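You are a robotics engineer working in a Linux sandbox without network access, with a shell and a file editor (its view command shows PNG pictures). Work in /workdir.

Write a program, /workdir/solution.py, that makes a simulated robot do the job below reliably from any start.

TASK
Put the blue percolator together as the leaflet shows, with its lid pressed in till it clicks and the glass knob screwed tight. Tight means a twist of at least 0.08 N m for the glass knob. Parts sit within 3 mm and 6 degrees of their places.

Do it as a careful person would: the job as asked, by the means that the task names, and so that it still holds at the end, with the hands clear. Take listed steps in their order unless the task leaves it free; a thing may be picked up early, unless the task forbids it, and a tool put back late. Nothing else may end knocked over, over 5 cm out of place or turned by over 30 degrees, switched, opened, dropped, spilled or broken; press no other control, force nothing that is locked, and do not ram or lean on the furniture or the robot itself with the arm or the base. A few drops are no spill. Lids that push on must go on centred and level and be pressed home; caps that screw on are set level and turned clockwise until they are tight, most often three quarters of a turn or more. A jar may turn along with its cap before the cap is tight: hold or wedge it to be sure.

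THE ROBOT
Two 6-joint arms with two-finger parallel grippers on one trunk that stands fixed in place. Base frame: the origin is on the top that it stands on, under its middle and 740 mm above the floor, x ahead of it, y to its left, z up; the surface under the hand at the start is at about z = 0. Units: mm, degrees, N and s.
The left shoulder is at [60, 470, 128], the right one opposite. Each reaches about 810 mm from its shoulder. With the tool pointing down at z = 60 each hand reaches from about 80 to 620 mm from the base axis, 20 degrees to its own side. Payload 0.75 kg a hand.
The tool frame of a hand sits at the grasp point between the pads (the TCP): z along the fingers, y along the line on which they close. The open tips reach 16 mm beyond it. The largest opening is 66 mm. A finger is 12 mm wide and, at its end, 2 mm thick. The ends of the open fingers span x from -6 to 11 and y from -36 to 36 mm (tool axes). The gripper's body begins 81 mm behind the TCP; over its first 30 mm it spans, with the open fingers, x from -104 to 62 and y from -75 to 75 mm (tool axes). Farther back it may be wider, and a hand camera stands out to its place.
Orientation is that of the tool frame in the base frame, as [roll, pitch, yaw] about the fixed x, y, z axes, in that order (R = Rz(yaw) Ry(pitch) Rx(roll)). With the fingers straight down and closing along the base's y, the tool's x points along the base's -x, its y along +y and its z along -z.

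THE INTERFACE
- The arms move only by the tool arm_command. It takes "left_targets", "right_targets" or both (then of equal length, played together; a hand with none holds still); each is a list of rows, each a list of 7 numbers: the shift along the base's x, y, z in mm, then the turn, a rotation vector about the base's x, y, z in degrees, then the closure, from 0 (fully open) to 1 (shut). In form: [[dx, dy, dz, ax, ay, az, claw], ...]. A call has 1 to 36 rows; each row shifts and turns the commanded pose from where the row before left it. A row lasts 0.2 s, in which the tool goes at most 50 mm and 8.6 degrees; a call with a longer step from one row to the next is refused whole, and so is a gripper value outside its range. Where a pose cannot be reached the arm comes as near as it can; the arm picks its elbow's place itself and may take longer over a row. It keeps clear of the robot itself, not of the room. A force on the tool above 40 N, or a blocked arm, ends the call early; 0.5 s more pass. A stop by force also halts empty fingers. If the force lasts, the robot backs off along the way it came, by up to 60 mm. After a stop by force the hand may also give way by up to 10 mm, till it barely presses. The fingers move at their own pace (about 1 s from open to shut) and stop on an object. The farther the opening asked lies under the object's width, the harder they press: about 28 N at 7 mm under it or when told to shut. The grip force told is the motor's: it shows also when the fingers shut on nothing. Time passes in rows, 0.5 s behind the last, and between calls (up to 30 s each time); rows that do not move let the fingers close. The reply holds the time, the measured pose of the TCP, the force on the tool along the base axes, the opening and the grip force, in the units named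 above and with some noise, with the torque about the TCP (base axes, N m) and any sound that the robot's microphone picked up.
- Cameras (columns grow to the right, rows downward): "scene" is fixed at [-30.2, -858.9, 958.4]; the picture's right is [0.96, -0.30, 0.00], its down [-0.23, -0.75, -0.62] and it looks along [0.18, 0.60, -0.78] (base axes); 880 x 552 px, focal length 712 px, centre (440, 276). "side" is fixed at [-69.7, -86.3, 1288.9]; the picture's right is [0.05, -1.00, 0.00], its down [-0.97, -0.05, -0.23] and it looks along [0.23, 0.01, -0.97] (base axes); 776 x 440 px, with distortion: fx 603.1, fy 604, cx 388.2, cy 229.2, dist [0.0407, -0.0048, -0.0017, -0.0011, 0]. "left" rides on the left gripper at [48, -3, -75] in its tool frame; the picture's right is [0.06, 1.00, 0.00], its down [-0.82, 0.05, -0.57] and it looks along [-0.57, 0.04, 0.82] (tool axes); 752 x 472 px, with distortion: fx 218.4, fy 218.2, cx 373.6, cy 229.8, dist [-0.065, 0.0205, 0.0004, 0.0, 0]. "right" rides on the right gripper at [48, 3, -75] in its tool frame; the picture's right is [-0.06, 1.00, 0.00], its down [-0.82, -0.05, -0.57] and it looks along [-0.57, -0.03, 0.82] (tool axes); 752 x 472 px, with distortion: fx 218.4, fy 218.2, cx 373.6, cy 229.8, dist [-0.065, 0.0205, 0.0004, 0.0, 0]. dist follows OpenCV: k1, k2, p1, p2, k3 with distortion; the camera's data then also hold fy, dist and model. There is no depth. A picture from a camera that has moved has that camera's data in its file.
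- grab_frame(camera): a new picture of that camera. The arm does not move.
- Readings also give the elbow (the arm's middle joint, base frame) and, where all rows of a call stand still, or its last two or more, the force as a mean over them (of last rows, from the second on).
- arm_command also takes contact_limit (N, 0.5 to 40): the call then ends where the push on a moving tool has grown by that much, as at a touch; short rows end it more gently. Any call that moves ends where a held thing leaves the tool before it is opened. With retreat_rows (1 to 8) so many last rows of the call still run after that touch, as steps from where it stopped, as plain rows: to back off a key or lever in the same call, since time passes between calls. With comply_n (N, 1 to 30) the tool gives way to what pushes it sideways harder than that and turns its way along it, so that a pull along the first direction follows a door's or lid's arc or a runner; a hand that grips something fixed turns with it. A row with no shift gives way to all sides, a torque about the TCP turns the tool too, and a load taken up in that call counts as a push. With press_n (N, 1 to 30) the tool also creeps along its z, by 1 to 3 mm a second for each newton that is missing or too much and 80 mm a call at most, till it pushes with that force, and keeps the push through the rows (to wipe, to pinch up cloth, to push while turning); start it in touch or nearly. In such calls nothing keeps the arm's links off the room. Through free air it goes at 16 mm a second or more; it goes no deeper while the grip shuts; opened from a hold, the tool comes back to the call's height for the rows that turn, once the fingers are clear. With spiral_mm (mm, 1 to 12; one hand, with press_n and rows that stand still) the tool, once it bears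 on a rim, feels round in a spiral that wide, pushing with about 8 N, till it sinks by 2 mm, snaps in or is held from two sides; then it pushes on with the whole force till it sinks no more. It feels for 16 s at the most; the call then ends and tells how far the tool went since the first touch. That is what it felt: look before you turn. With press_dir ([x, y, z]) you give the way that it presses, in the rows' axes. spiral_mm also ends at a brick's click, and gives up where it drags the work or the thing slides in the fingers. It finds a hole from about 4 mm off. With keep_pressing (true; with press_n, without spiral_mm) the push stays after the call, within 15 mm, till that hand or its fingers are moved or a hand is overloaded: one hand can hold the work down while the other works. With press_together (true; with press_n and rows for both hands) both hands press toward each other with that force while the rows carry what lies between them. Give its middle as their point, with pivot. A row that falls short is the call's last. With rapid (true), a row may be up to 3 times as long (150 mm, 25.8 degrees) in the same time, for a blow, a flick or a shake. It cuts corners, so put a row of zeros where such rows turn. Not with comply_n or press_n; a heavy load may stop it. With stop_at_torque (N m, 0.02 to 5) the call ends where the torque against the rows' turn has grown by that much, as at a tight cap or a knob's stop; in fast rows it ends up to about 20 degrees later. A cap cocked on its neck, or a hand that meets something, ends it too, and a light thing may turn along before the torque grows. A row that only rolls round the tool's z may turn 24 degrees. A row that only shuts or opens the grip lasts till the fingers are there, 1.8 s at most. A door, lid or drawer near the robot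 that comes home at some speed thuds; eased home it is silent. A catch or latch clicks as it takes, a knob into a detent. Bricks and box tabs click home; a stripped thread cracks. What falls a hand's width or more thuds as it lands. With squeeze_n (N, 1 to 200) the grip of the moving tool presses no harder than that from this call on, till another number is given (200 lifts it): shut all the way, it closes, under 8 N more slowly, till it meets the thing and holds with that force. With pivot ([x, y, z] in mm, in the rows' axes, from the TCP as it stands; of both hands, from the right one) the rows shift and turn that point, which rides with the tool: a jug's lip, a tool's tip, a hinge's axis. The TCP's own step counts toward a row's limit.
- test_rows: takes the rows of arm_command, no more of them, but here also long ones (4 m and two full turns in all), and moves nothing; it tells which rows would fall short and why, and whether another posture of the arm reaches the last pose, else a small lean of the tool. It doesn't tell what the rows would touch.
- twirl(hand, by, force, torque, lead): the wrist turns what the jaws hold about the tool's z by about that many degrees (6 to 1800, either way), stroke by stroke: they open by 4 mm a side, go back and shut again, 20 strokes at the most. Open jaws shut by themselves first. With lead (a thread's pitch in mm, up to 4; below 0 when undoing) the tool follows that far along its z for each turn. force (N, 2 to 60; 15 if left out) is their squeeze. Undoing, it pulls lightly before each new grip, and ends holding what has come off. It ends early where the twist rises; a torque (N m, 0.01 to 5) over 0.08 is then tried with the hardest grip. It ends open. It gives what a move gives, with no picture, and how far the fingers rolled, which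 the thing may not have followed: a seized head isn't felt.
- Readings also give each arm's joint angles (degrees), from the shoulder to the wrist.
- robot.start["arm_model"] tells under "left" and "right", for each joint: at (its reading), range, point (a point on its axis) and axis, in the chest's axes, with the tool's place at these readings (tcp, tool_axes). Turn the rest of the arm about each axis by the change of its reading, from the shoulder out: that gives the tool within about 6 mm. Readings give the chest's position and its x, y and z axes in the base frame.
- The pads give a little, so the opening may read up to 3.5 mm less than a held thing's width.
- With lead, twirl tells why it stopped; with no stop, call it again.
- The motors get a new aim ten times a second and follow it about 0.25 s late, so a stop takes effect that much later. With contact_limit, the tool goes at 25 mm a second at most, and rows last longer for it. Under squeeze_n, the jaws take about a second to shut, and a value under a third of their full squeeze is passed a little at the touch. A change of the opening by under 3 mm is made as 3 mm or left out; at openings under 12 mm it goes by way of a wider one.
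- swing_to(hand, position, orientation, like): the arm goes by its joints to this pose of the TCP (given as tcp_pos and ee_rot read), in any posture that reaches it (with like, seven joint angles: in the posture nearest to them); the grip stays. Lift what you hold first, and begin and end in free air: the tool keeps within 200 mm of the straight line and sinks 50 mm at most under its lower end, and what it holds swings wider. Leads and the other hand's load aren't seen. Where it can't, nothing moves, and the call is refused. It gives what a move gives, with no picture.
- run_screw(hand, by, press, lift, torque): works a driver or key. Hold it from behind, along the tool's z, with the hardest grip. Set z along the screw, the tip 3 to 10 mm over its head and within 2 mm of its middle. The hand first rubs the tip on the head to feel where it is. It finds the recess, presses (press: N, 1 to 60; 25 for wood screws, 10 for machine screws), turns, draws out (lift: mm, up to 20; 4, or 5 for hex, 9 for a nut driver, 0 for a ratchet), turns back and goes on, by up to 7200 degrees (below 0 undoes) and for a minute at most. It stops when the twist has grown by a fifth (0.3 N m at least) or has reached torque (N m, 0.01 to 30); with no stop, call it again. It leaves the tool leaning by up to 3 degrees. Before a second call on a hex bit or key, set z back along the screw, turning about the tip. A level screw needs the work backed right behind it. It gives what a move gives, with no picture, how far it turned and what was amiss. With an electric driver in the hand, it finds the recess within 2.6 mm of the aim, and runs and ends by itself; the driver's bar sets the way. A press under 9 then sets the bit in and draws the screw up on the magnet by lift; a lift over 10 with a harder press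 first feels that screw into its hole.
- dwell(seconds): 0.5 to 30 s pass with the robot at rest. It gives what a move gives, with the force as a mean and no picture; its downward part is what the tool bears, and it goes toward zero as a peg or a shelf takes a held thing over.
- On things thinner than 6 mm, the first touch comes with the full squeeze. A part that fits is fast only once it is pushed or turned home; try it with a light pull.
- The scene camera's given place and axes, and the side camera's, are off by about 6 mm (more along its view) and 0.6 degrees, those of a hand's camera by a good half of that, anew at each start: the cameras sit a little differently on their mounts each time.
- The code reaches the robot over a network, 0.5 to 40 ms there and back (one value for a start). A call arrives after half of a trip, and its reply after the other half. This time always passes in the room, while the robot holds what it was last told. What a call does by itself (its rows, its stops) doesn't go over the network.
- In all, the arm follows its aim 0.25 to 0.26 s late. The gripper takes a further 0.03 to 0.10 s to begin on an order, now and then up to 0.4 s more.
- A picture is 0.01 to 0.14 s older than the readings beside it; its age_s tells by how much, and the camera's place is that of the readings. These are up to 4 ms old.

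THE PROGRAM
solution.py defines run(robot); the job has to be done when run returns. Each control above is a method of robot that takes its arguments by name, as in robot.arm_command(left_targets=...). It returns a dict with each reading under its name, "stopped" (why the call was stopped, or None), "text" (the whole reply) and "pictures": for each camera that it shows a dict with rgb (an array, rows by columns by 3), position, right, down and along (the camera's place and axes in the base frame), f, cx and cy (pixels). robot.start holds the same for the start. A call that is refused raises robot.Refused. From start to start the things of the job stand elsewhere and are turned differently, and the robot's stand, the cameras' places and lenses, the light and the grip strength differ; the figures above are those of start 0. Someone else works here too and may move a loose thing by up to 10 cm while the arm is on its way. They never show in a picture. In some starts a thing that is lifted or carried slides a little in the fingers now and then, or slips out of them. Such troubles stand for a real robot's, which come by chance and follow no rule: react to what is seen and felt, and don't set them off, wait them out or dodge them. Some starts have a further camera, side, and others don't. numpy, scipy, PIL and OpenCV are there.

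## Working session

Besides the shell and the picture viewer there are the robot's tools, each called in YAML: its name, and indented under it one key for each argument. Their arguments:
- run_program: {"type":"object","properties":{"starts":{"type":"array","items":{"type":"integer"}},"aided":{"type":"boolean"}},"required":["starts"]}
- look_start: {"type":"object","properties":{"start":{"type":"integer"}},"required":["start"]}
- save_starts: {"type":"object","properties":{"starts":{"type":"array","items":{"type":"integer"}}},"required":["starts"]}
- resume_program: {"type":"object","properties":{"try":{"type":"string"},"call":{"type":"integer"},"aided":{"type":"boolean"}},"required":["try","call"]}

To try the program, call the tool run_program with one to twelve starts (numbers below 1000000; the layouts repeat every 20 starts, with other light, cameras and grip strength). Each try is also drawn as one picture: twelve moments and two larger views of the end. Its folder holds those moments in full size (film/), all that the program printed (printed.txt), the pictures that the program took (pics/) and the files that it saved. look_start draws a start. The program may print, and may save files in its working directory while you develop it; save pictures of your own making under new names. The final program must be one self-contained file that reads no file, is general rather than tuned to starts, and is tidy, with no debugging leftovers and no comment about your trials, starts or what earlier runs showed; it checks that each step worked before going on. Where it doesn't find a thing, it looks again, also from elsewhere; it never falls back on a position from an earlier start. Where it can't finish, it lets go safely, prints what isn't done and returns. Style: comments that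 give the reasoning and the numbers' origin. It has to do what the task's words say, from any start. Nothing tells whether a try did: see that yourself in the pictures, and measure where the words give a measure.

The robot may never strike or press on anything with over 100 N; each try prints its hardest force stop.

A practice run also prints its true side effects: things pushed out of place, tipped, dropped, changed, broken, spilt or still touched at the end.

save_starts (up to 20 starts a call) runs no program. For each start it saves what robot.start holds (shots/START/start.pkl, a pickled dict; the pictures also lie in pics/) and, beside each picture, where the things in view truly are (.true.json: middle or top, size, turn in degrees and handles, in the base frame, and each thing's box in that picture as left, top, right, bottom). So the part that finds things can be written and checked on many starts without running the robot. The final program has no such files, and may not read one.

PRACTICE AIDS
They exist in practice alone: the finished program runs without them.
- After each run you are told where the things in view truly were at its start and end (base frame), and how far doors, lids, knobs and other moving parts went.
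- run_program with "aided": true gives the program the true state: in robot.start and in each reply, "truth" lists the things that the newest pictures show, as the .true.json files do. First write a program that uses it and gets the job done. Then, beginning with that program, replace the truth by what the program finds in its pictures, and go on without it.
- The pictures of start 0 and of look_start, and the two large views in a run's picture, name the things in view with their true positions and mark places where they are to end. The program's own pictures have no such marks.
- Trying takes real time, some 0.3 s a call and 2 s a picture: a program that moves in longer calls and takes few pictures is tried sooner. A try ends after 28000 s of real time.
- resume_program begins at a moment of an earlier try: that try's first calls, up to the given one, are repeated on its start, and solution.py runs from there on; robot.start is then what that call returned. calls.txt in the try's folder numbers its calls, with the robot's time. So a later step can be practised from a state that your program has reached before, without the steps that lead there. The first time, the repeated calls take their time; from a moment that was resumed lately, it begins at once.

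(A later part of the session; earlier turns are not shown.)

```bash
cd /workdir; ls runs/003_start8 runs/003_start8/* | head -120; head -c 3500 runs/003_start8/printed.txt; head -c 1200 runs/003_start8/calls.txt
```

```text
runs/003_start8/calls.txt
runs/003_start8/film.png
runs/003_start8/log.pkl
runs/003_start8/printed.txt
runs/003_start8/solution.py

runs/003_start8:
calls.txt
film
film.png
log.pkl
pics
printed.txt
solution.py

runs/003_start8/film:
00_0s.png
01_6s.png
02_11s.png
03_22s.png
04_29s.png
05_34s.png
06_40s.png
07_46s.png
08_52s.png
09_64s.png
10_70s.png
11_70s.png

runs/003_start8/pics:
000_left.json
000_left.png
000_right.json
000_right.png
000_scene.json
000_scene.png
000_side.json
000_side.png
002_left.json
002_left.png
007_left.json
007_left.png
009_left.json
009_left.png
011_left.json
011_left.png
013_left.json
013_left.png
016_left.json
016_left.png
021_left.json
021_left.png
023_left.json
023_left.png
025_left.json
025_left.png
027_left.json
027_left.png
030_left.json
030_left.png
034_left.json
034_left.png
037_left.json
037_left.png
039_left.json
039_left.png
041_left.json
041_left.png
046_right.json
046_right.png
048_right.json
048_right.png
050_right.json
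050_right.png
053_right.json
053_right.png
055_right.json
055_right.png
060_right.json
060_right.png
062_right.json
062_right.png
064_right.json
064_right.png
067_right.json
067_right.png
069_right.json
069_right.png
074_right.json
074_right.png
076_right.json
076_right.png
078_right.json
078_right.png
081_right.json
081_right.png
083_right.json
083_right.png
087_right.json
087_right.png
/workdir/runs/003_start8 ['.link', 'solution.py', 'printed.txt', 'pics'] 3.13.15 (main, Aug  5 2026, 12:25:43) [GCC 15.3.0]
['Refused', 'start']
[{'name': 'percolator pot', 'centre': [223.0, -169.0, 68.0], 'size': [197.0, 110.0, 135.0], 'yaw': -24.0, 'tilt': 0, 'foot_top_z': [0.0, 135.0]}, {'name': 'pump stem', 'centre': [337.0, 134.0, 68.0], 'size': [50.0, 50.0, 135.0], 'yaw': 83.0, 'tilt': 0, 'foot_top_z': [0.0, 135.0]}, {'name': 'percolator basket', 'centre': [242.0, 144.0, 23.0], 'size': [60.0, 60.0, 45.0], 'yaw': -80.0, 'tilt': 0, 'foot_top_z': [0.0, 45.0]}, {'name': 'spreader plate', 'centre': [372.0, 302.0, 9.0], 'size': [62.0, 62.0, 18.0], 'yaw': 55.0, 'tilt': 0, 'foot_top_z': [0.0, 18.0]}, {'name': 'percolator lid', 'centre': [361.0, -354.0, 14.0], 'size': [97.0, 97.0, 28.0], 'yaw': 100.0, 'tilt': 0, 'foot_top_z': [0.0, 28.0]}, {'name': 'glass knob', 'centre': [234.0, -498.0, 15.0], 'size': [34.0, 34.0, 30.0], 'yaw': 166.0, 'tilt': 0, 'foot_top_z': [0.0, 30.0]}, {'name': 'leaflet', 'centre': [608.0, -425.0, 133.0], 'size': [420.0, 193.0, 265.0], 'yaw': -86.0, 'tilt': 0, 'foot_top_z': [0.0, 265.0]}]
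(array([-0.2,  2.8,  3.8]), array([-0.34, -0.38,  0.1 ])) 1.4335687160491943
t: 2.0
left_tcp_pos: [249.8, 302.8, 223.8]
left_ee_rot: [-179.9, 0.5, 150.1]
left_ft_force: [0.7, -0.5, 3.9]
left_wrist_torque: [0.22, 0.12, 0.03]
left_finger_gap: 66.0
left_grasp_force: 0.1
left_joint angles: [41.4, -20.4, 0.0, 111.6, 0.0, 88.4, 11.4]
left_elbow: [22.8, 502.1, 429.9]
right_tcp_pos: [258.5, -375.6, 316.4]
right_ee_rot: [-179.9, -0.7, -179.9]
right_ft_force: [-1.1, -0.2, -2.7]
right_wrist_torque: [0.05, -0.24, -0.01]
right_finger_gap: 66.0
right_grasp_force: 0.0
right_joint angles: [25.3, -23.3, 0.0, 96.1, 0.2, 108.0, 25.3]
right_elbow: [1.9, -497.0, 427.0]
left joints allow a turn about the tool's z of: [180.0, -160.0]
chest position: [0.1, -0.0, 127.9]
chest axes: [[1.0, 0.0, 0.0], [0.0, 1.0, 0.0], [0.0, 0.0, 1.0]]
['stopped', 'text', 't', 'left_tcp_pos', 'left_ee_rot', 'left_ft_force', 'left_wrist_torque', 'left_finger_gap', 'left_grasp_force', 'left_joint angles', 'left_elbow', 'right_tcp_pos', 'right_ee_rot', 'right_ft_force', 'right_wrist_torque', 'right_finger_gap', 'right_grasp_force', 'right_joint angles', 'right_elbow', "left joints allow a turn about the tool's z of", 'chest position', 'chest axes', 'truth', 'pictures'] []
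1.0338242053985596 taken ['stopped', 'text', 'taken', 'truth', 'pictures']
percolator basket 170 (array([0.4, 0.4, 1.4]), array([-0.09, -0.05,  0.23])) [-0.2, -0.6, 4.0] [60.7, 3.4, 0.0, 96.6, 0.0, 79.8, 0.1]
percolator basket 100 (array([-0.4,  1.3,  2.2]), array([-0.17, -0.1 ,  0.13])) [0.8, -0.5, 3.5] [60.8, 6.9, 0.0, 106.0, 0.0, 67.0, 0.0]
percolator basket 65 (array([-0.8,  1.3,  3.1]), array([-0.17, -0.1 ,  0.03])) [0.4, -1.4, 3.9] [60.8, 9.7, 0.0, 109.5, 0.0, 60.6, 0.0]
spreader plate 140 (array([-1.5,  0.2,  1. ]), array([-0.18, -0.13, -0.1 ])) [0.6, -0.5, 3.5] [28.3, 1.1, 0.0, 105.6, 0.2, 73.2, -0.2]
spreader plate 70 (array([-0.8,  0.6,  1.1]), array([-0.18, -0.13, -0.1 ])) [0.9, -0.2, 3.6] [28.2, 6.3, 0.0, 113.4, 0.2, 60.2, -0.3]
spreader plate 40 (array([-0.9,  0.8,  2.2]), array([-0.18, -0.13, -0.1 ])) [1.2, -1.1, 3.2] [28.2, 9.3, 0.0, 115.8, 0.2, 54.7, -0.3]
pump stem 230 (array([-1.3,  2.5, -5.3]), array([ 0.35, -0.1 ,  0.1 ])) [-6.5, 7.8, -3.9] [50.5, 14.8, 0.0, 71.1, -0.3, 94.3, 0.1]
pump stem 170 (array([0. , 0.6, 0.3]), array([ 0.04, -0.36, -0.1 ])) [0.8, -1.2, 3.8] [50.6, 15.1, 0.0, 81.0, -0.31 2.0 s arm_command
2 2.0 s grab_frame
3 2.7 s arm_command
4 4.4 s arm_command
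5 5.7 s arm_command
6 5.7 s grab_frame
7 7.3 s arm_command
8 7.3 s grab_frame
9 8.6 s arm_command
10 8.6 s grab_frame
11 10.1 s arm_command
12 10.1 s grab_frame
13 11.4 s arm_command
14 11.4 s grab_frame
15 13.4 s arm_command
16 15.3 s arm_command
17 16.8 s arm_command
18 16.8 s grab_frame
19 18.3 s arm_command
20 18.3 s grab_frame
21 19.5 s arm_command
22 19.5 s grab_frame
23 21.0 s arm_command
24 21.0 s grab_frame
25 22.3 s arm_command
26 22.3 s grab_frame
27 24.2 s arm_command
28 26.2 s arm_command
29 27.3 s arm_command
30 27.3 s grab_frame
31 28.6 s arm_command
32 28.6 s grab_frame
33 29.9 s arm_command
34 29.9 s grab_frame
35 31.7 s arm_command
36 31.7 s grab_frame
37 32.8 s arm_command
38 34.1 s arm_command
39 35.6 s arm_command
40 35.6 s grab_frame
41 37.0 s arm_command
42 37.0 s grab_frame
43 38.1 s arm_command
44 38.1 s grab_frame
45 39.6 s arm_command
46 39.6 s grab_frame
47 40.9 s arm_command
48 40.9 s grab_frame
49 42.9 s arm_command
50 44.4 s arm_command
51 46.1 s arm_command
52 46.1 s grab_frame
53 47.4 s arm_command
54 47.4 s grab_frame
55 48.5 s arm_command
56 48.5 s grab_frame
57 51.9 s 
```

```bash
cd /workdir; cat > exp/sheet.py <<'EOF'
import pickle,sys,numpy as np,cv2
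def sheet(ims,cols,out,scale=1.0,gain=1.0):
    ims=[cv2.resize(i,None,fx=scale,fy=scale,interpolation=cv2.INTER_AREA if scale<1 else cv2.INTER_CUBIC) for i in ims]
    h=max(i.shape[0] for i in ims); w=max(i.shape[1] for i in ims)
    rows=(len(ims)+cols-1)//cols
    W=np.zeros((rows*h,cols*w,3),np.uint8)
    for k,i in enumerate(ims): W[(k//cols)*h:(k//cols)*h+i.shape[0],(k%cols)*w:(k%cols)*w+i.shape[1]]=np.clip(i*float(gain),0,255)
    cv2.imwrite(out,W[...,::-1])
EOF
python3 -c "
import sys; sys.path.insert(0,'exp')
from sheet import *
L=pickle.load(open('runs/003_start8/log.pkl','rb'))
for i,l in enumerate(L): print(i,l['tag'],end='; ')
im=[list(l['pictures'].values())[0]['rgb'] for l in L]
sheet([im[i][:330,150:600] for i in [1,2,3,4,5,7,8,9,10,11,12,13]],4,'tmp/a.png',1.0,1.4)
sheet([im[i][:330,150:600] for i in [14,15,17,18,19,21,22,23,24,25,26,27]],4,'tmp/b.png',1.0,1.4)
sheet([im[i] for i in [27,28,29,30]],2,'tmp/c.png',1.0,1.4)
print(L[5]['truth'])
"
```

```text
0 first; 1 percolator basket; 2 percolator basket; 3 percolator basket; 4 percolator basket back; 5 percolator basket low; 6 spreader plate; 7 spreader plate; 8 spreader plate; 9 spreader plate back; 10 spreader plate low; 11 pump stem; 12 pump stem; 13 pump stem back; 14 pump stem low; 15 percolator lid; 16 percolator lid; 17 percolator lid; 18 percolator lid back; 19 percolator lid low; 20 glass knob; 21 glass knob; 22 glass knob; 23 glass knob back; 24 glass knob low; 25 percolator pot; 26 percolator pot; 27 percolator pot; 28 percolator pot back; 29 percolator pot low; 30 percolator pot over; [{'name': 'percolator pot', 'centre': [223.0, -169.0, 68.0], 'size': [197.0, 110.0, 135.0], 'yaw': -24.0, 'tilt': 0, 'foot_top_z': [0.0, 135.0]}, {'name': 'pump stem', 'centre': [337.0, 134.0, 68.0], 'size':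 [50.0, 50.0, 135.0], 'yaw': 83.0, 'tilt': 0, 'foot_top_z': [0.0, 135.0]}, {'name': 'percolator basket', 'centre': [242.0, 144.0, 23.0], 'size': [60.0, 60.0, 45.0], 'yaw': -80.0, 'tilt': 0, 'foot_top_z': [0.0, 45.0]}, {'name': 'spreader plate', 'centre': [372.0, 302.0, 9.0], 'size': [62.0, 62.0, 18.0], 'yaw': 55.0, 'tilt': 0, 'foot_top_z': [0.0, 18.0]}, {'name': 'percolator lid', 'centre': [361.0, -354.0, 14.0], 'size': [97.0, 97.0, 28.0], 'yaw': 100.0, 'tilt': 0, 'foot_top_z': [0.0, 28.0]}, {'name': 'glass knob', 'centre': [234.0, -498.0, 15.0], 'size': [34.0, 34.0, 30.0], 'yaw': 166.0, 'tilt': 0, 'foot_top_z': [0.0, 30.0]}, {'name': 'leaflet', 'centre': [608.0, -425.0, 133.0], 'size': [420.0, 193.0, 265.0], 'yaw': -86.0, 'tilt': 0, 'foot_top_z': [0.0, 265.0]}]
```

View /workdir/tmp/a.png

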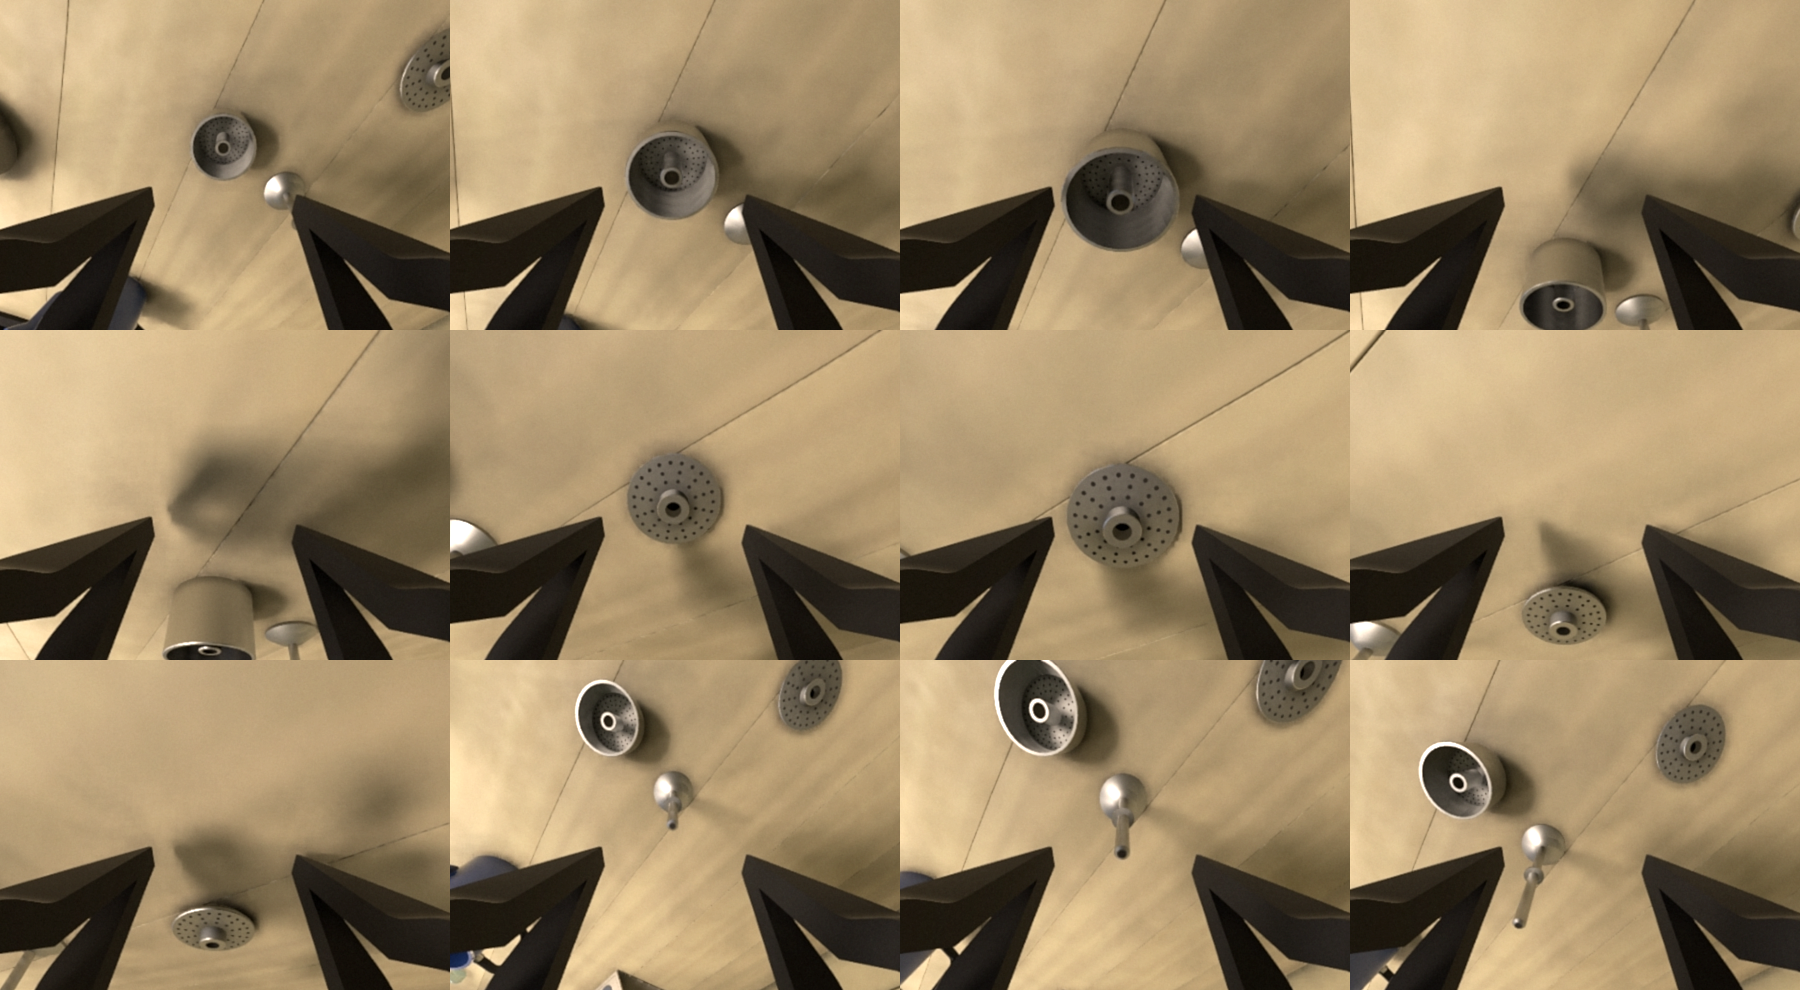

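View /workdir/tmp/b.png

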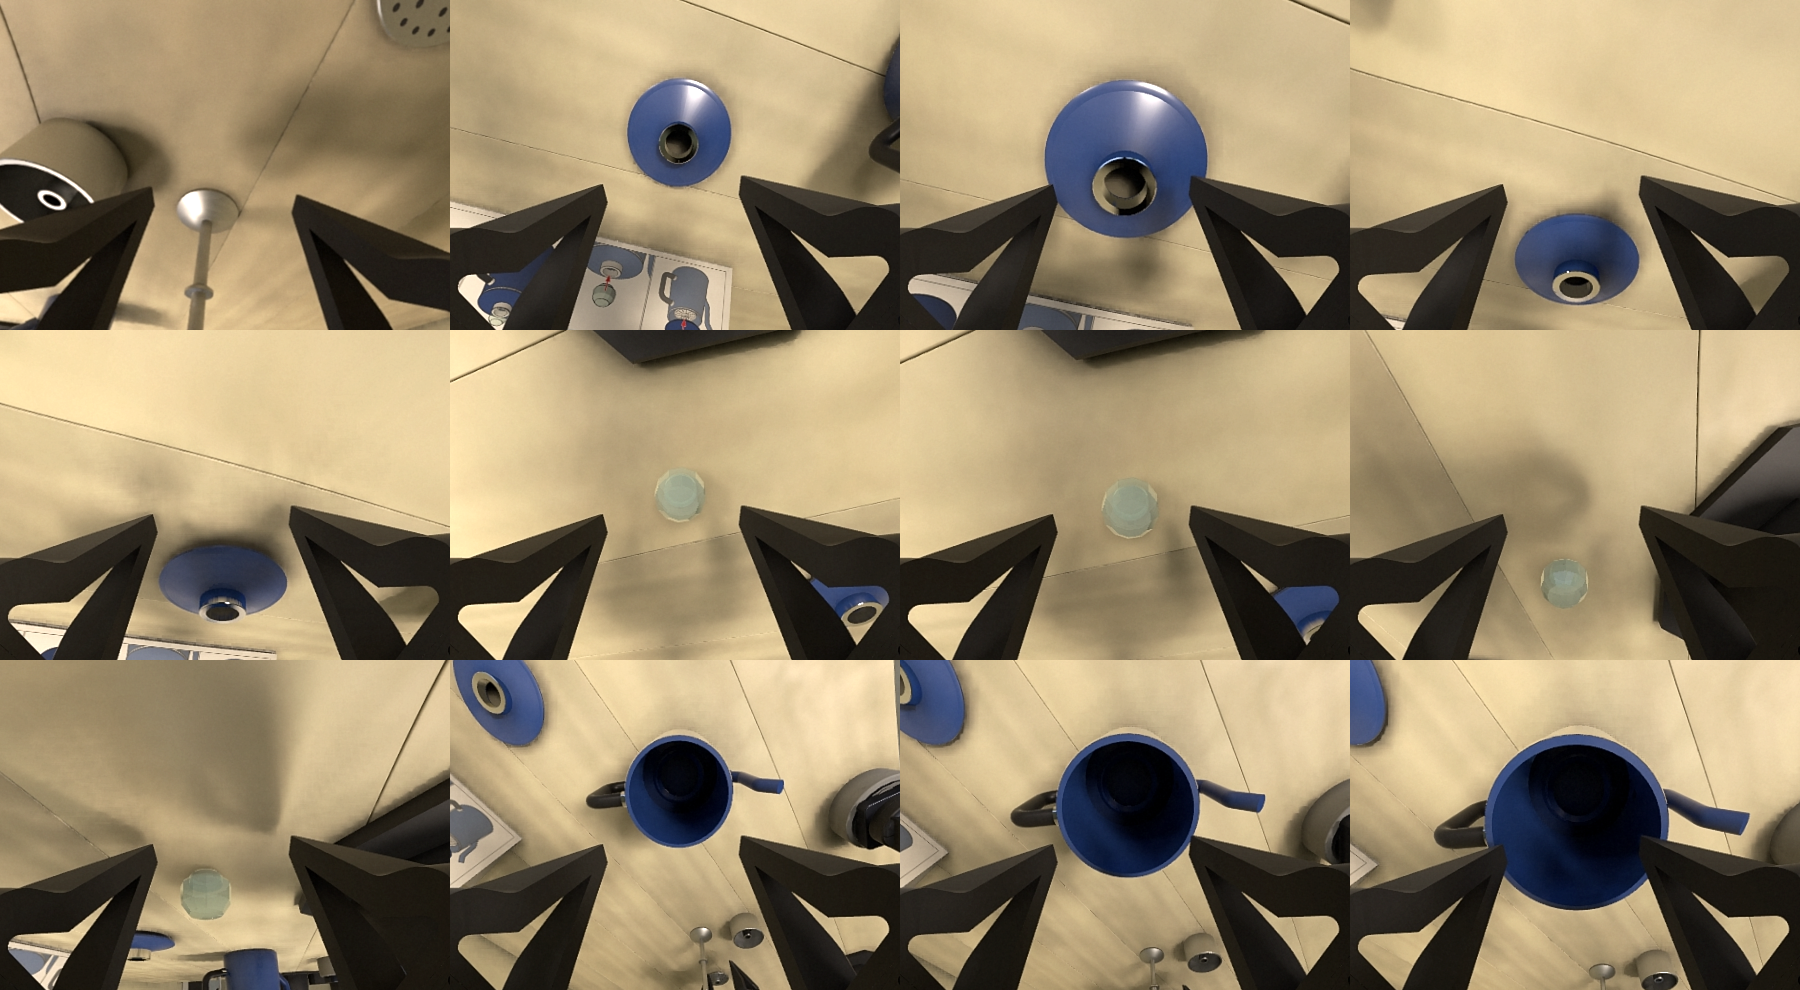

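View /workdir/tmp/c.png

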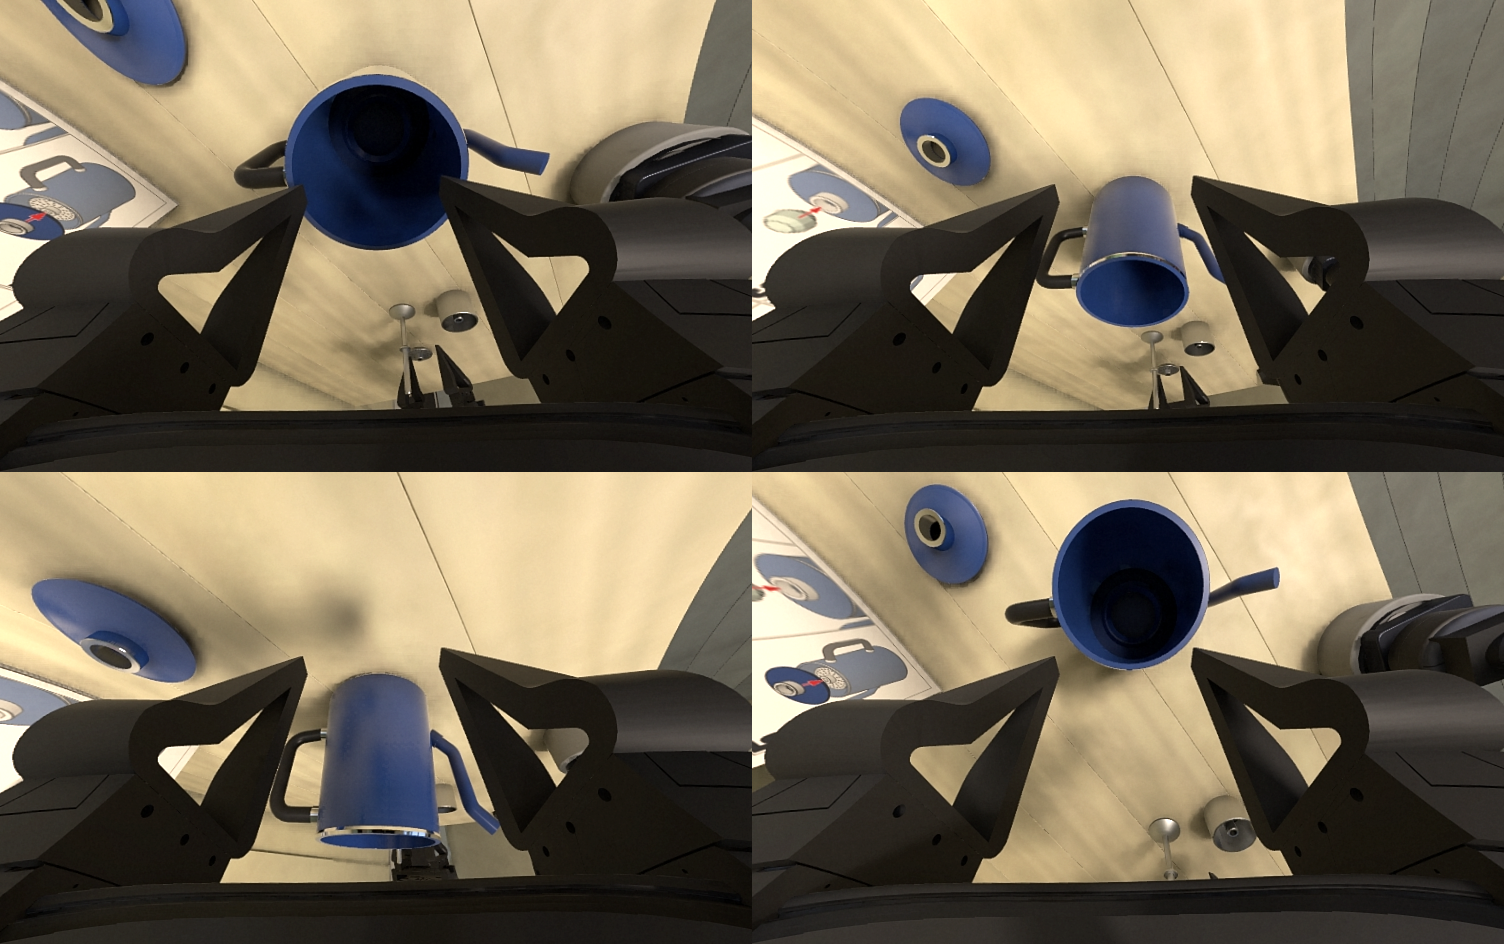

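```bash
cd /workdir; python3 -c "
import sys; sys.path.insert(0,'exp')
from sheet import *
L=pickle.load(open('runs/003_start8/log.pkl','rb'))
im=[list(l['pictures'].values())[0]['rgb'] for l in L]
def cr(i,x,y,h,g=1,gam=1):
    a=im[i][y-h:y+h,x-h:x+h].astype(np.float32)/255
    a=np.clip(a*g,0,1)**gam*255
    return cv2.resize(a,(480,480),interpolation=cv2.INTER_CUBIC)
sheet([cr(30,380,130,60,5,.6),cr(27,378,130,60,5,.6),cr(3,370,192,70,1.6),cr(8,372,188,65,1.6),cr(17,374,180,50,1.5,.7),cr(19,372,258,70,1.4,.8),cr(22,380,178,40,1.3),cr(24,355,235,40,1.3),cr(14,355,260,90,1.4)],3,'tmp/a.png')
"
```

```text
(no output)
```

View /workdir/tmp/a.png

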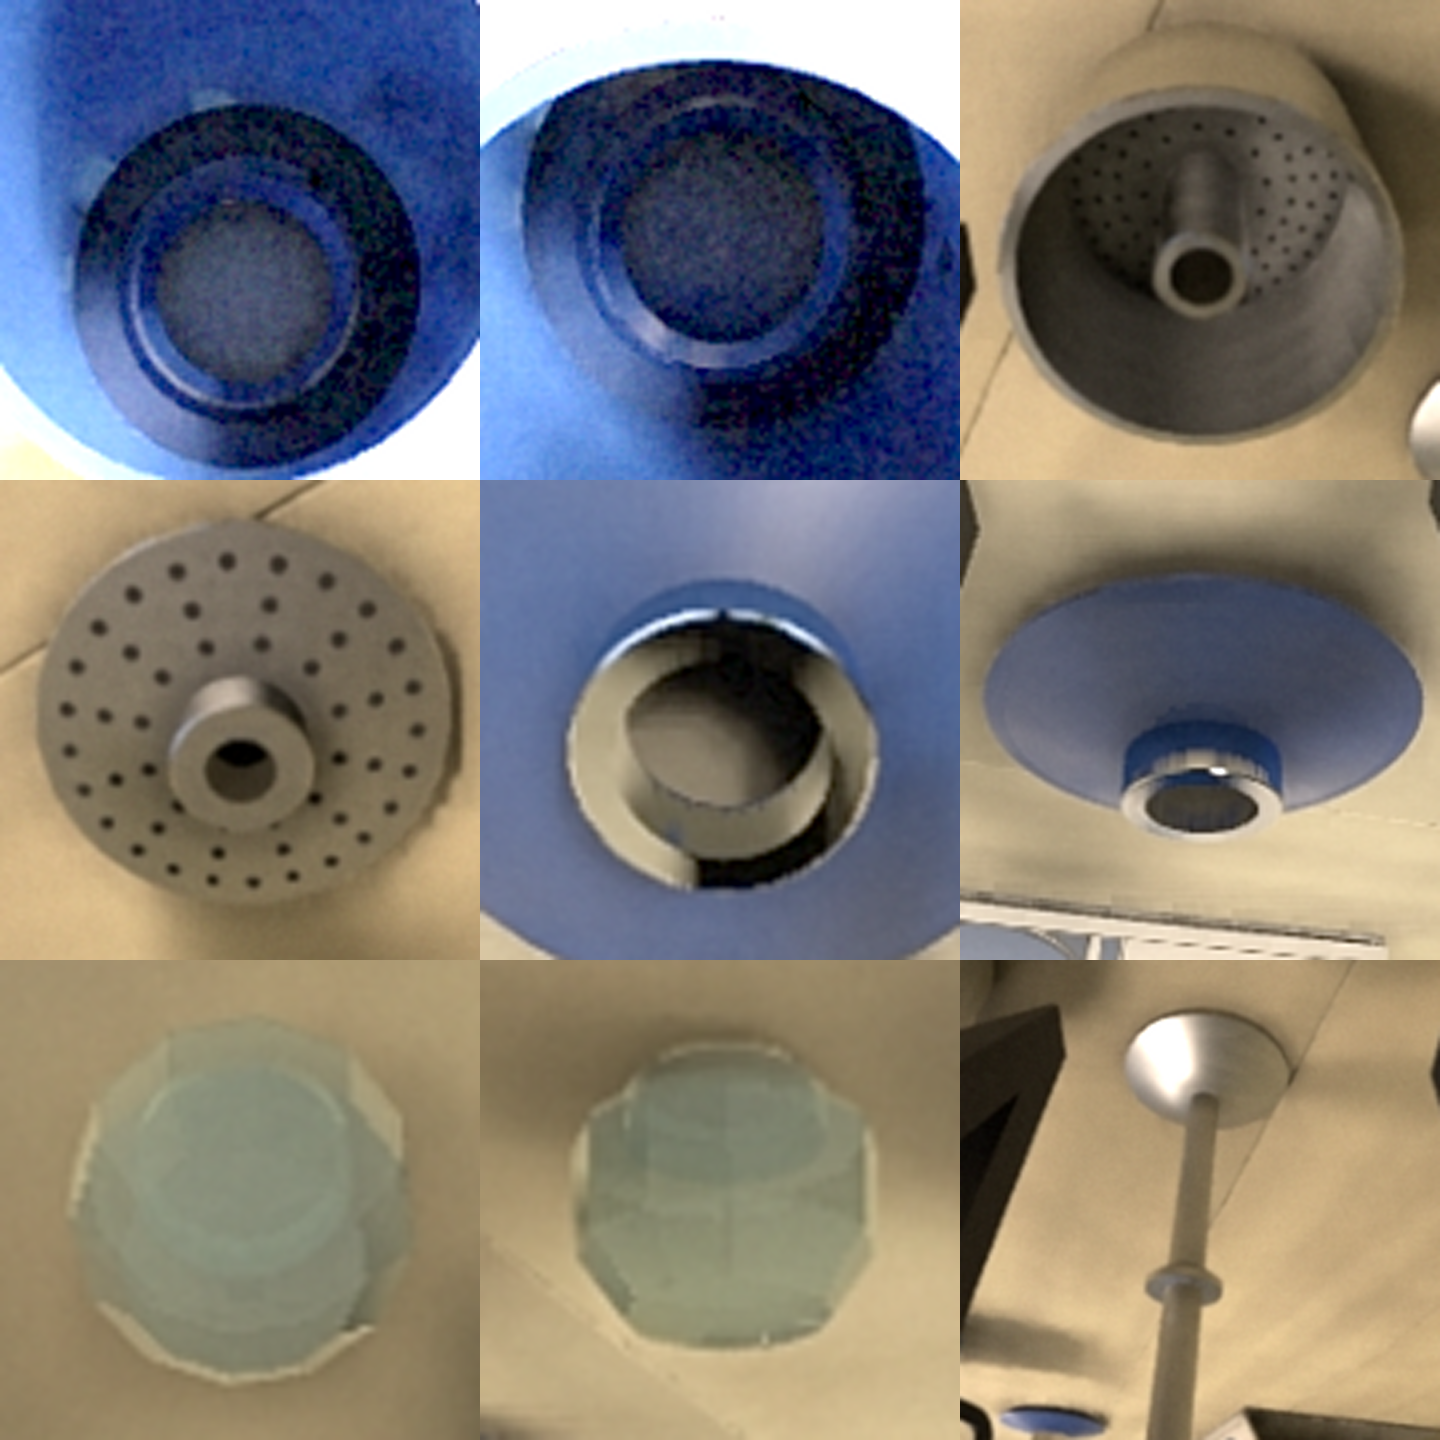

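```bash
cd /workdir; cat > exp/geo.py <<'EOF'
import numpy as np, cv2, pickle
from scipy.spatial.transform import Rotation as Rot
from scipy.optimize import least_squares
from scipy.ndimage import map_coordinates
def rv(v): return Rot.from_rotvec(np.array(v,float),degrees=True).as_matrix()
def rpy(v): return Rot.from_euler('xyz',v,degrees=True).as_matrix()
def ortho(M):
    u,_,v=np.linalg.svd(M); return u@v
class View:
    def __init__(s,p):
        s.rgb=p['rgb']; s.t=np.array(p['position'],float); s.R=ortho(np.array([p['right'],p['down'],p['along']]).T)
        s.f=np.array([p['f'],p.get('fy',p['f'])]); s.c=np.array([p['cx'],p['cy']]); s.k=np.array(p.get('dist',[0]*5),float)
        s.img=cv2.GaussianBlur(np.sqrt(s.rgb.astype(np.float32)+4),(0,0),0.6)
        s.mask=np.ones(s.rgb.shape[:2],bool)
    def pix(s,X):
        z=np.maximum(X[...,2],1e-3); x=X[...,0]/z; y=X[...,1]/z; r=np.minimum(x*x+y*y,9); k1,k2,p1,p2,k3=s.k
        g=1+r*(k1+r*(k2+r*k3))
        return np.stack([x*g+2*p1*x*y+p2*(r+2*x*x),y*g+p1*(r+2*y*y)+2*p2*x*y],-1)*s.f+s.c
    def proj(s,P,R=None,t=None):
        return s.pix((P-(s.t if t is None else t))@(s.R if R is None else R))
    def ray(s,uv):
        K=np.array([[s.f[0],0,s.c[0]],[0,s.f[1],s.c[1]],[0,0,1]])
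        n=cv2.undistortPointsIter(np.array(uv,float).reshape(-1,1,2),K,s.k,None,None,(3,30,1e-9)).reshape(-1,2)
        d=np.c_[n,np.ones(len(n))]; return d/np.linalg.norm(d,axis=1)[:,None]
def hidden(prof,X,C):
    """X (n,3) points, C camera, both in the part's frame; prof: list of (r,z)"""
    prof=np.array(prof,float); D=C-X; L=np.linalg.norm(D,axis=1); D=D/L[:,None]; out=np.zeros(len(X),bool)
    for (r0,z0),(r1,z1) in zip(prof[:-1],prof[1:]):
        if abs(z1-z0)<1e-6:
            t=(z0-X[:,2])/np.where(abs(D[:,2])<1e-9,1e-9,D[:,2]); r=np.hypot(X[:,0]+t*D[:,0],X[:,1]+t*D[:,1])
            out|=(t>1.0)&(t<L)&(r>min(r0,r1))&(r<max(r0,r1))
        else:
            k=(r1-r0)/(z1-z0); a0=r0+k*(X[:,2]-z0)-0.03; a1=k*D[:,2]
            A=D[:,0]**2+D[:,1]**2-a1**2; B=X[:,0]*D[:,0]+X[:,1]*D[:,1]-a0*a1; Cc=X[:,0]**2+X[:,1]**2-a0**2
            disc=B*B-A*Cc; ok=disc>0; sq=np.sqrt(np.maximum(disc,0)); A=np.where(abs(A)<1e-9,1e-9,A)
            for t in ((-B-sq)/A,(-B+sq)/A):
                z=X[:,2]+t*D[:,2]; out|=ok&(t>1.0)&(t<L)&(z>min(z0,z1))&(z<max(z0,z1))
    return out
EOF
cat > exp/ov.py <<'EOF'
import sys; sys.path.insert(0,'exp')
from geo import *; from sheet import sheet
L=pickle.load(open('runs/003_start8/log.pkl','rb'))
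T={t['name']:np.array(t['centre']) for t in L[0]['truth']}
C={'percolator pot':[(55,0),(48.5,135),(44,135)],'pump stem':[(25,0),(8,85),(4,135)],'percolator basket':[(30,0),(30,45),(7,45)],'spreader plate':[(31,3),(10,18)],'percolator lid':[(48.5,10),(17,28)],'glass knob':[(17,15),(11,0)]}
a=np.linspace(0,2*np.pi,90)
out=[]
for i in [0,5,13,19,25,29]:
    v=View(list(L[i]['pictures'].values())[0]); im=np.clip(v.rgb*1.3,0,255).astype(np.uint8)
    for n,cs in C.items():
        for r,z in cs:
            P=np.c_[r*np.cos(a)+T[n][0],r*np.sin(a)+T[n][1],z+0*a]
            if (((P-v.t)@v.R)[:,2]>10).all(): cv2.polylines(im,[np.round(v.proj(P)*16).astype(np.int32)],True,(255,0,0),1,cv2.LINE_AA,4)
    out.append(im[:420])
sheet(out,2,'tmp/a.png')
EOF
python3 exp/ov.py
```

```text
(no output)
```

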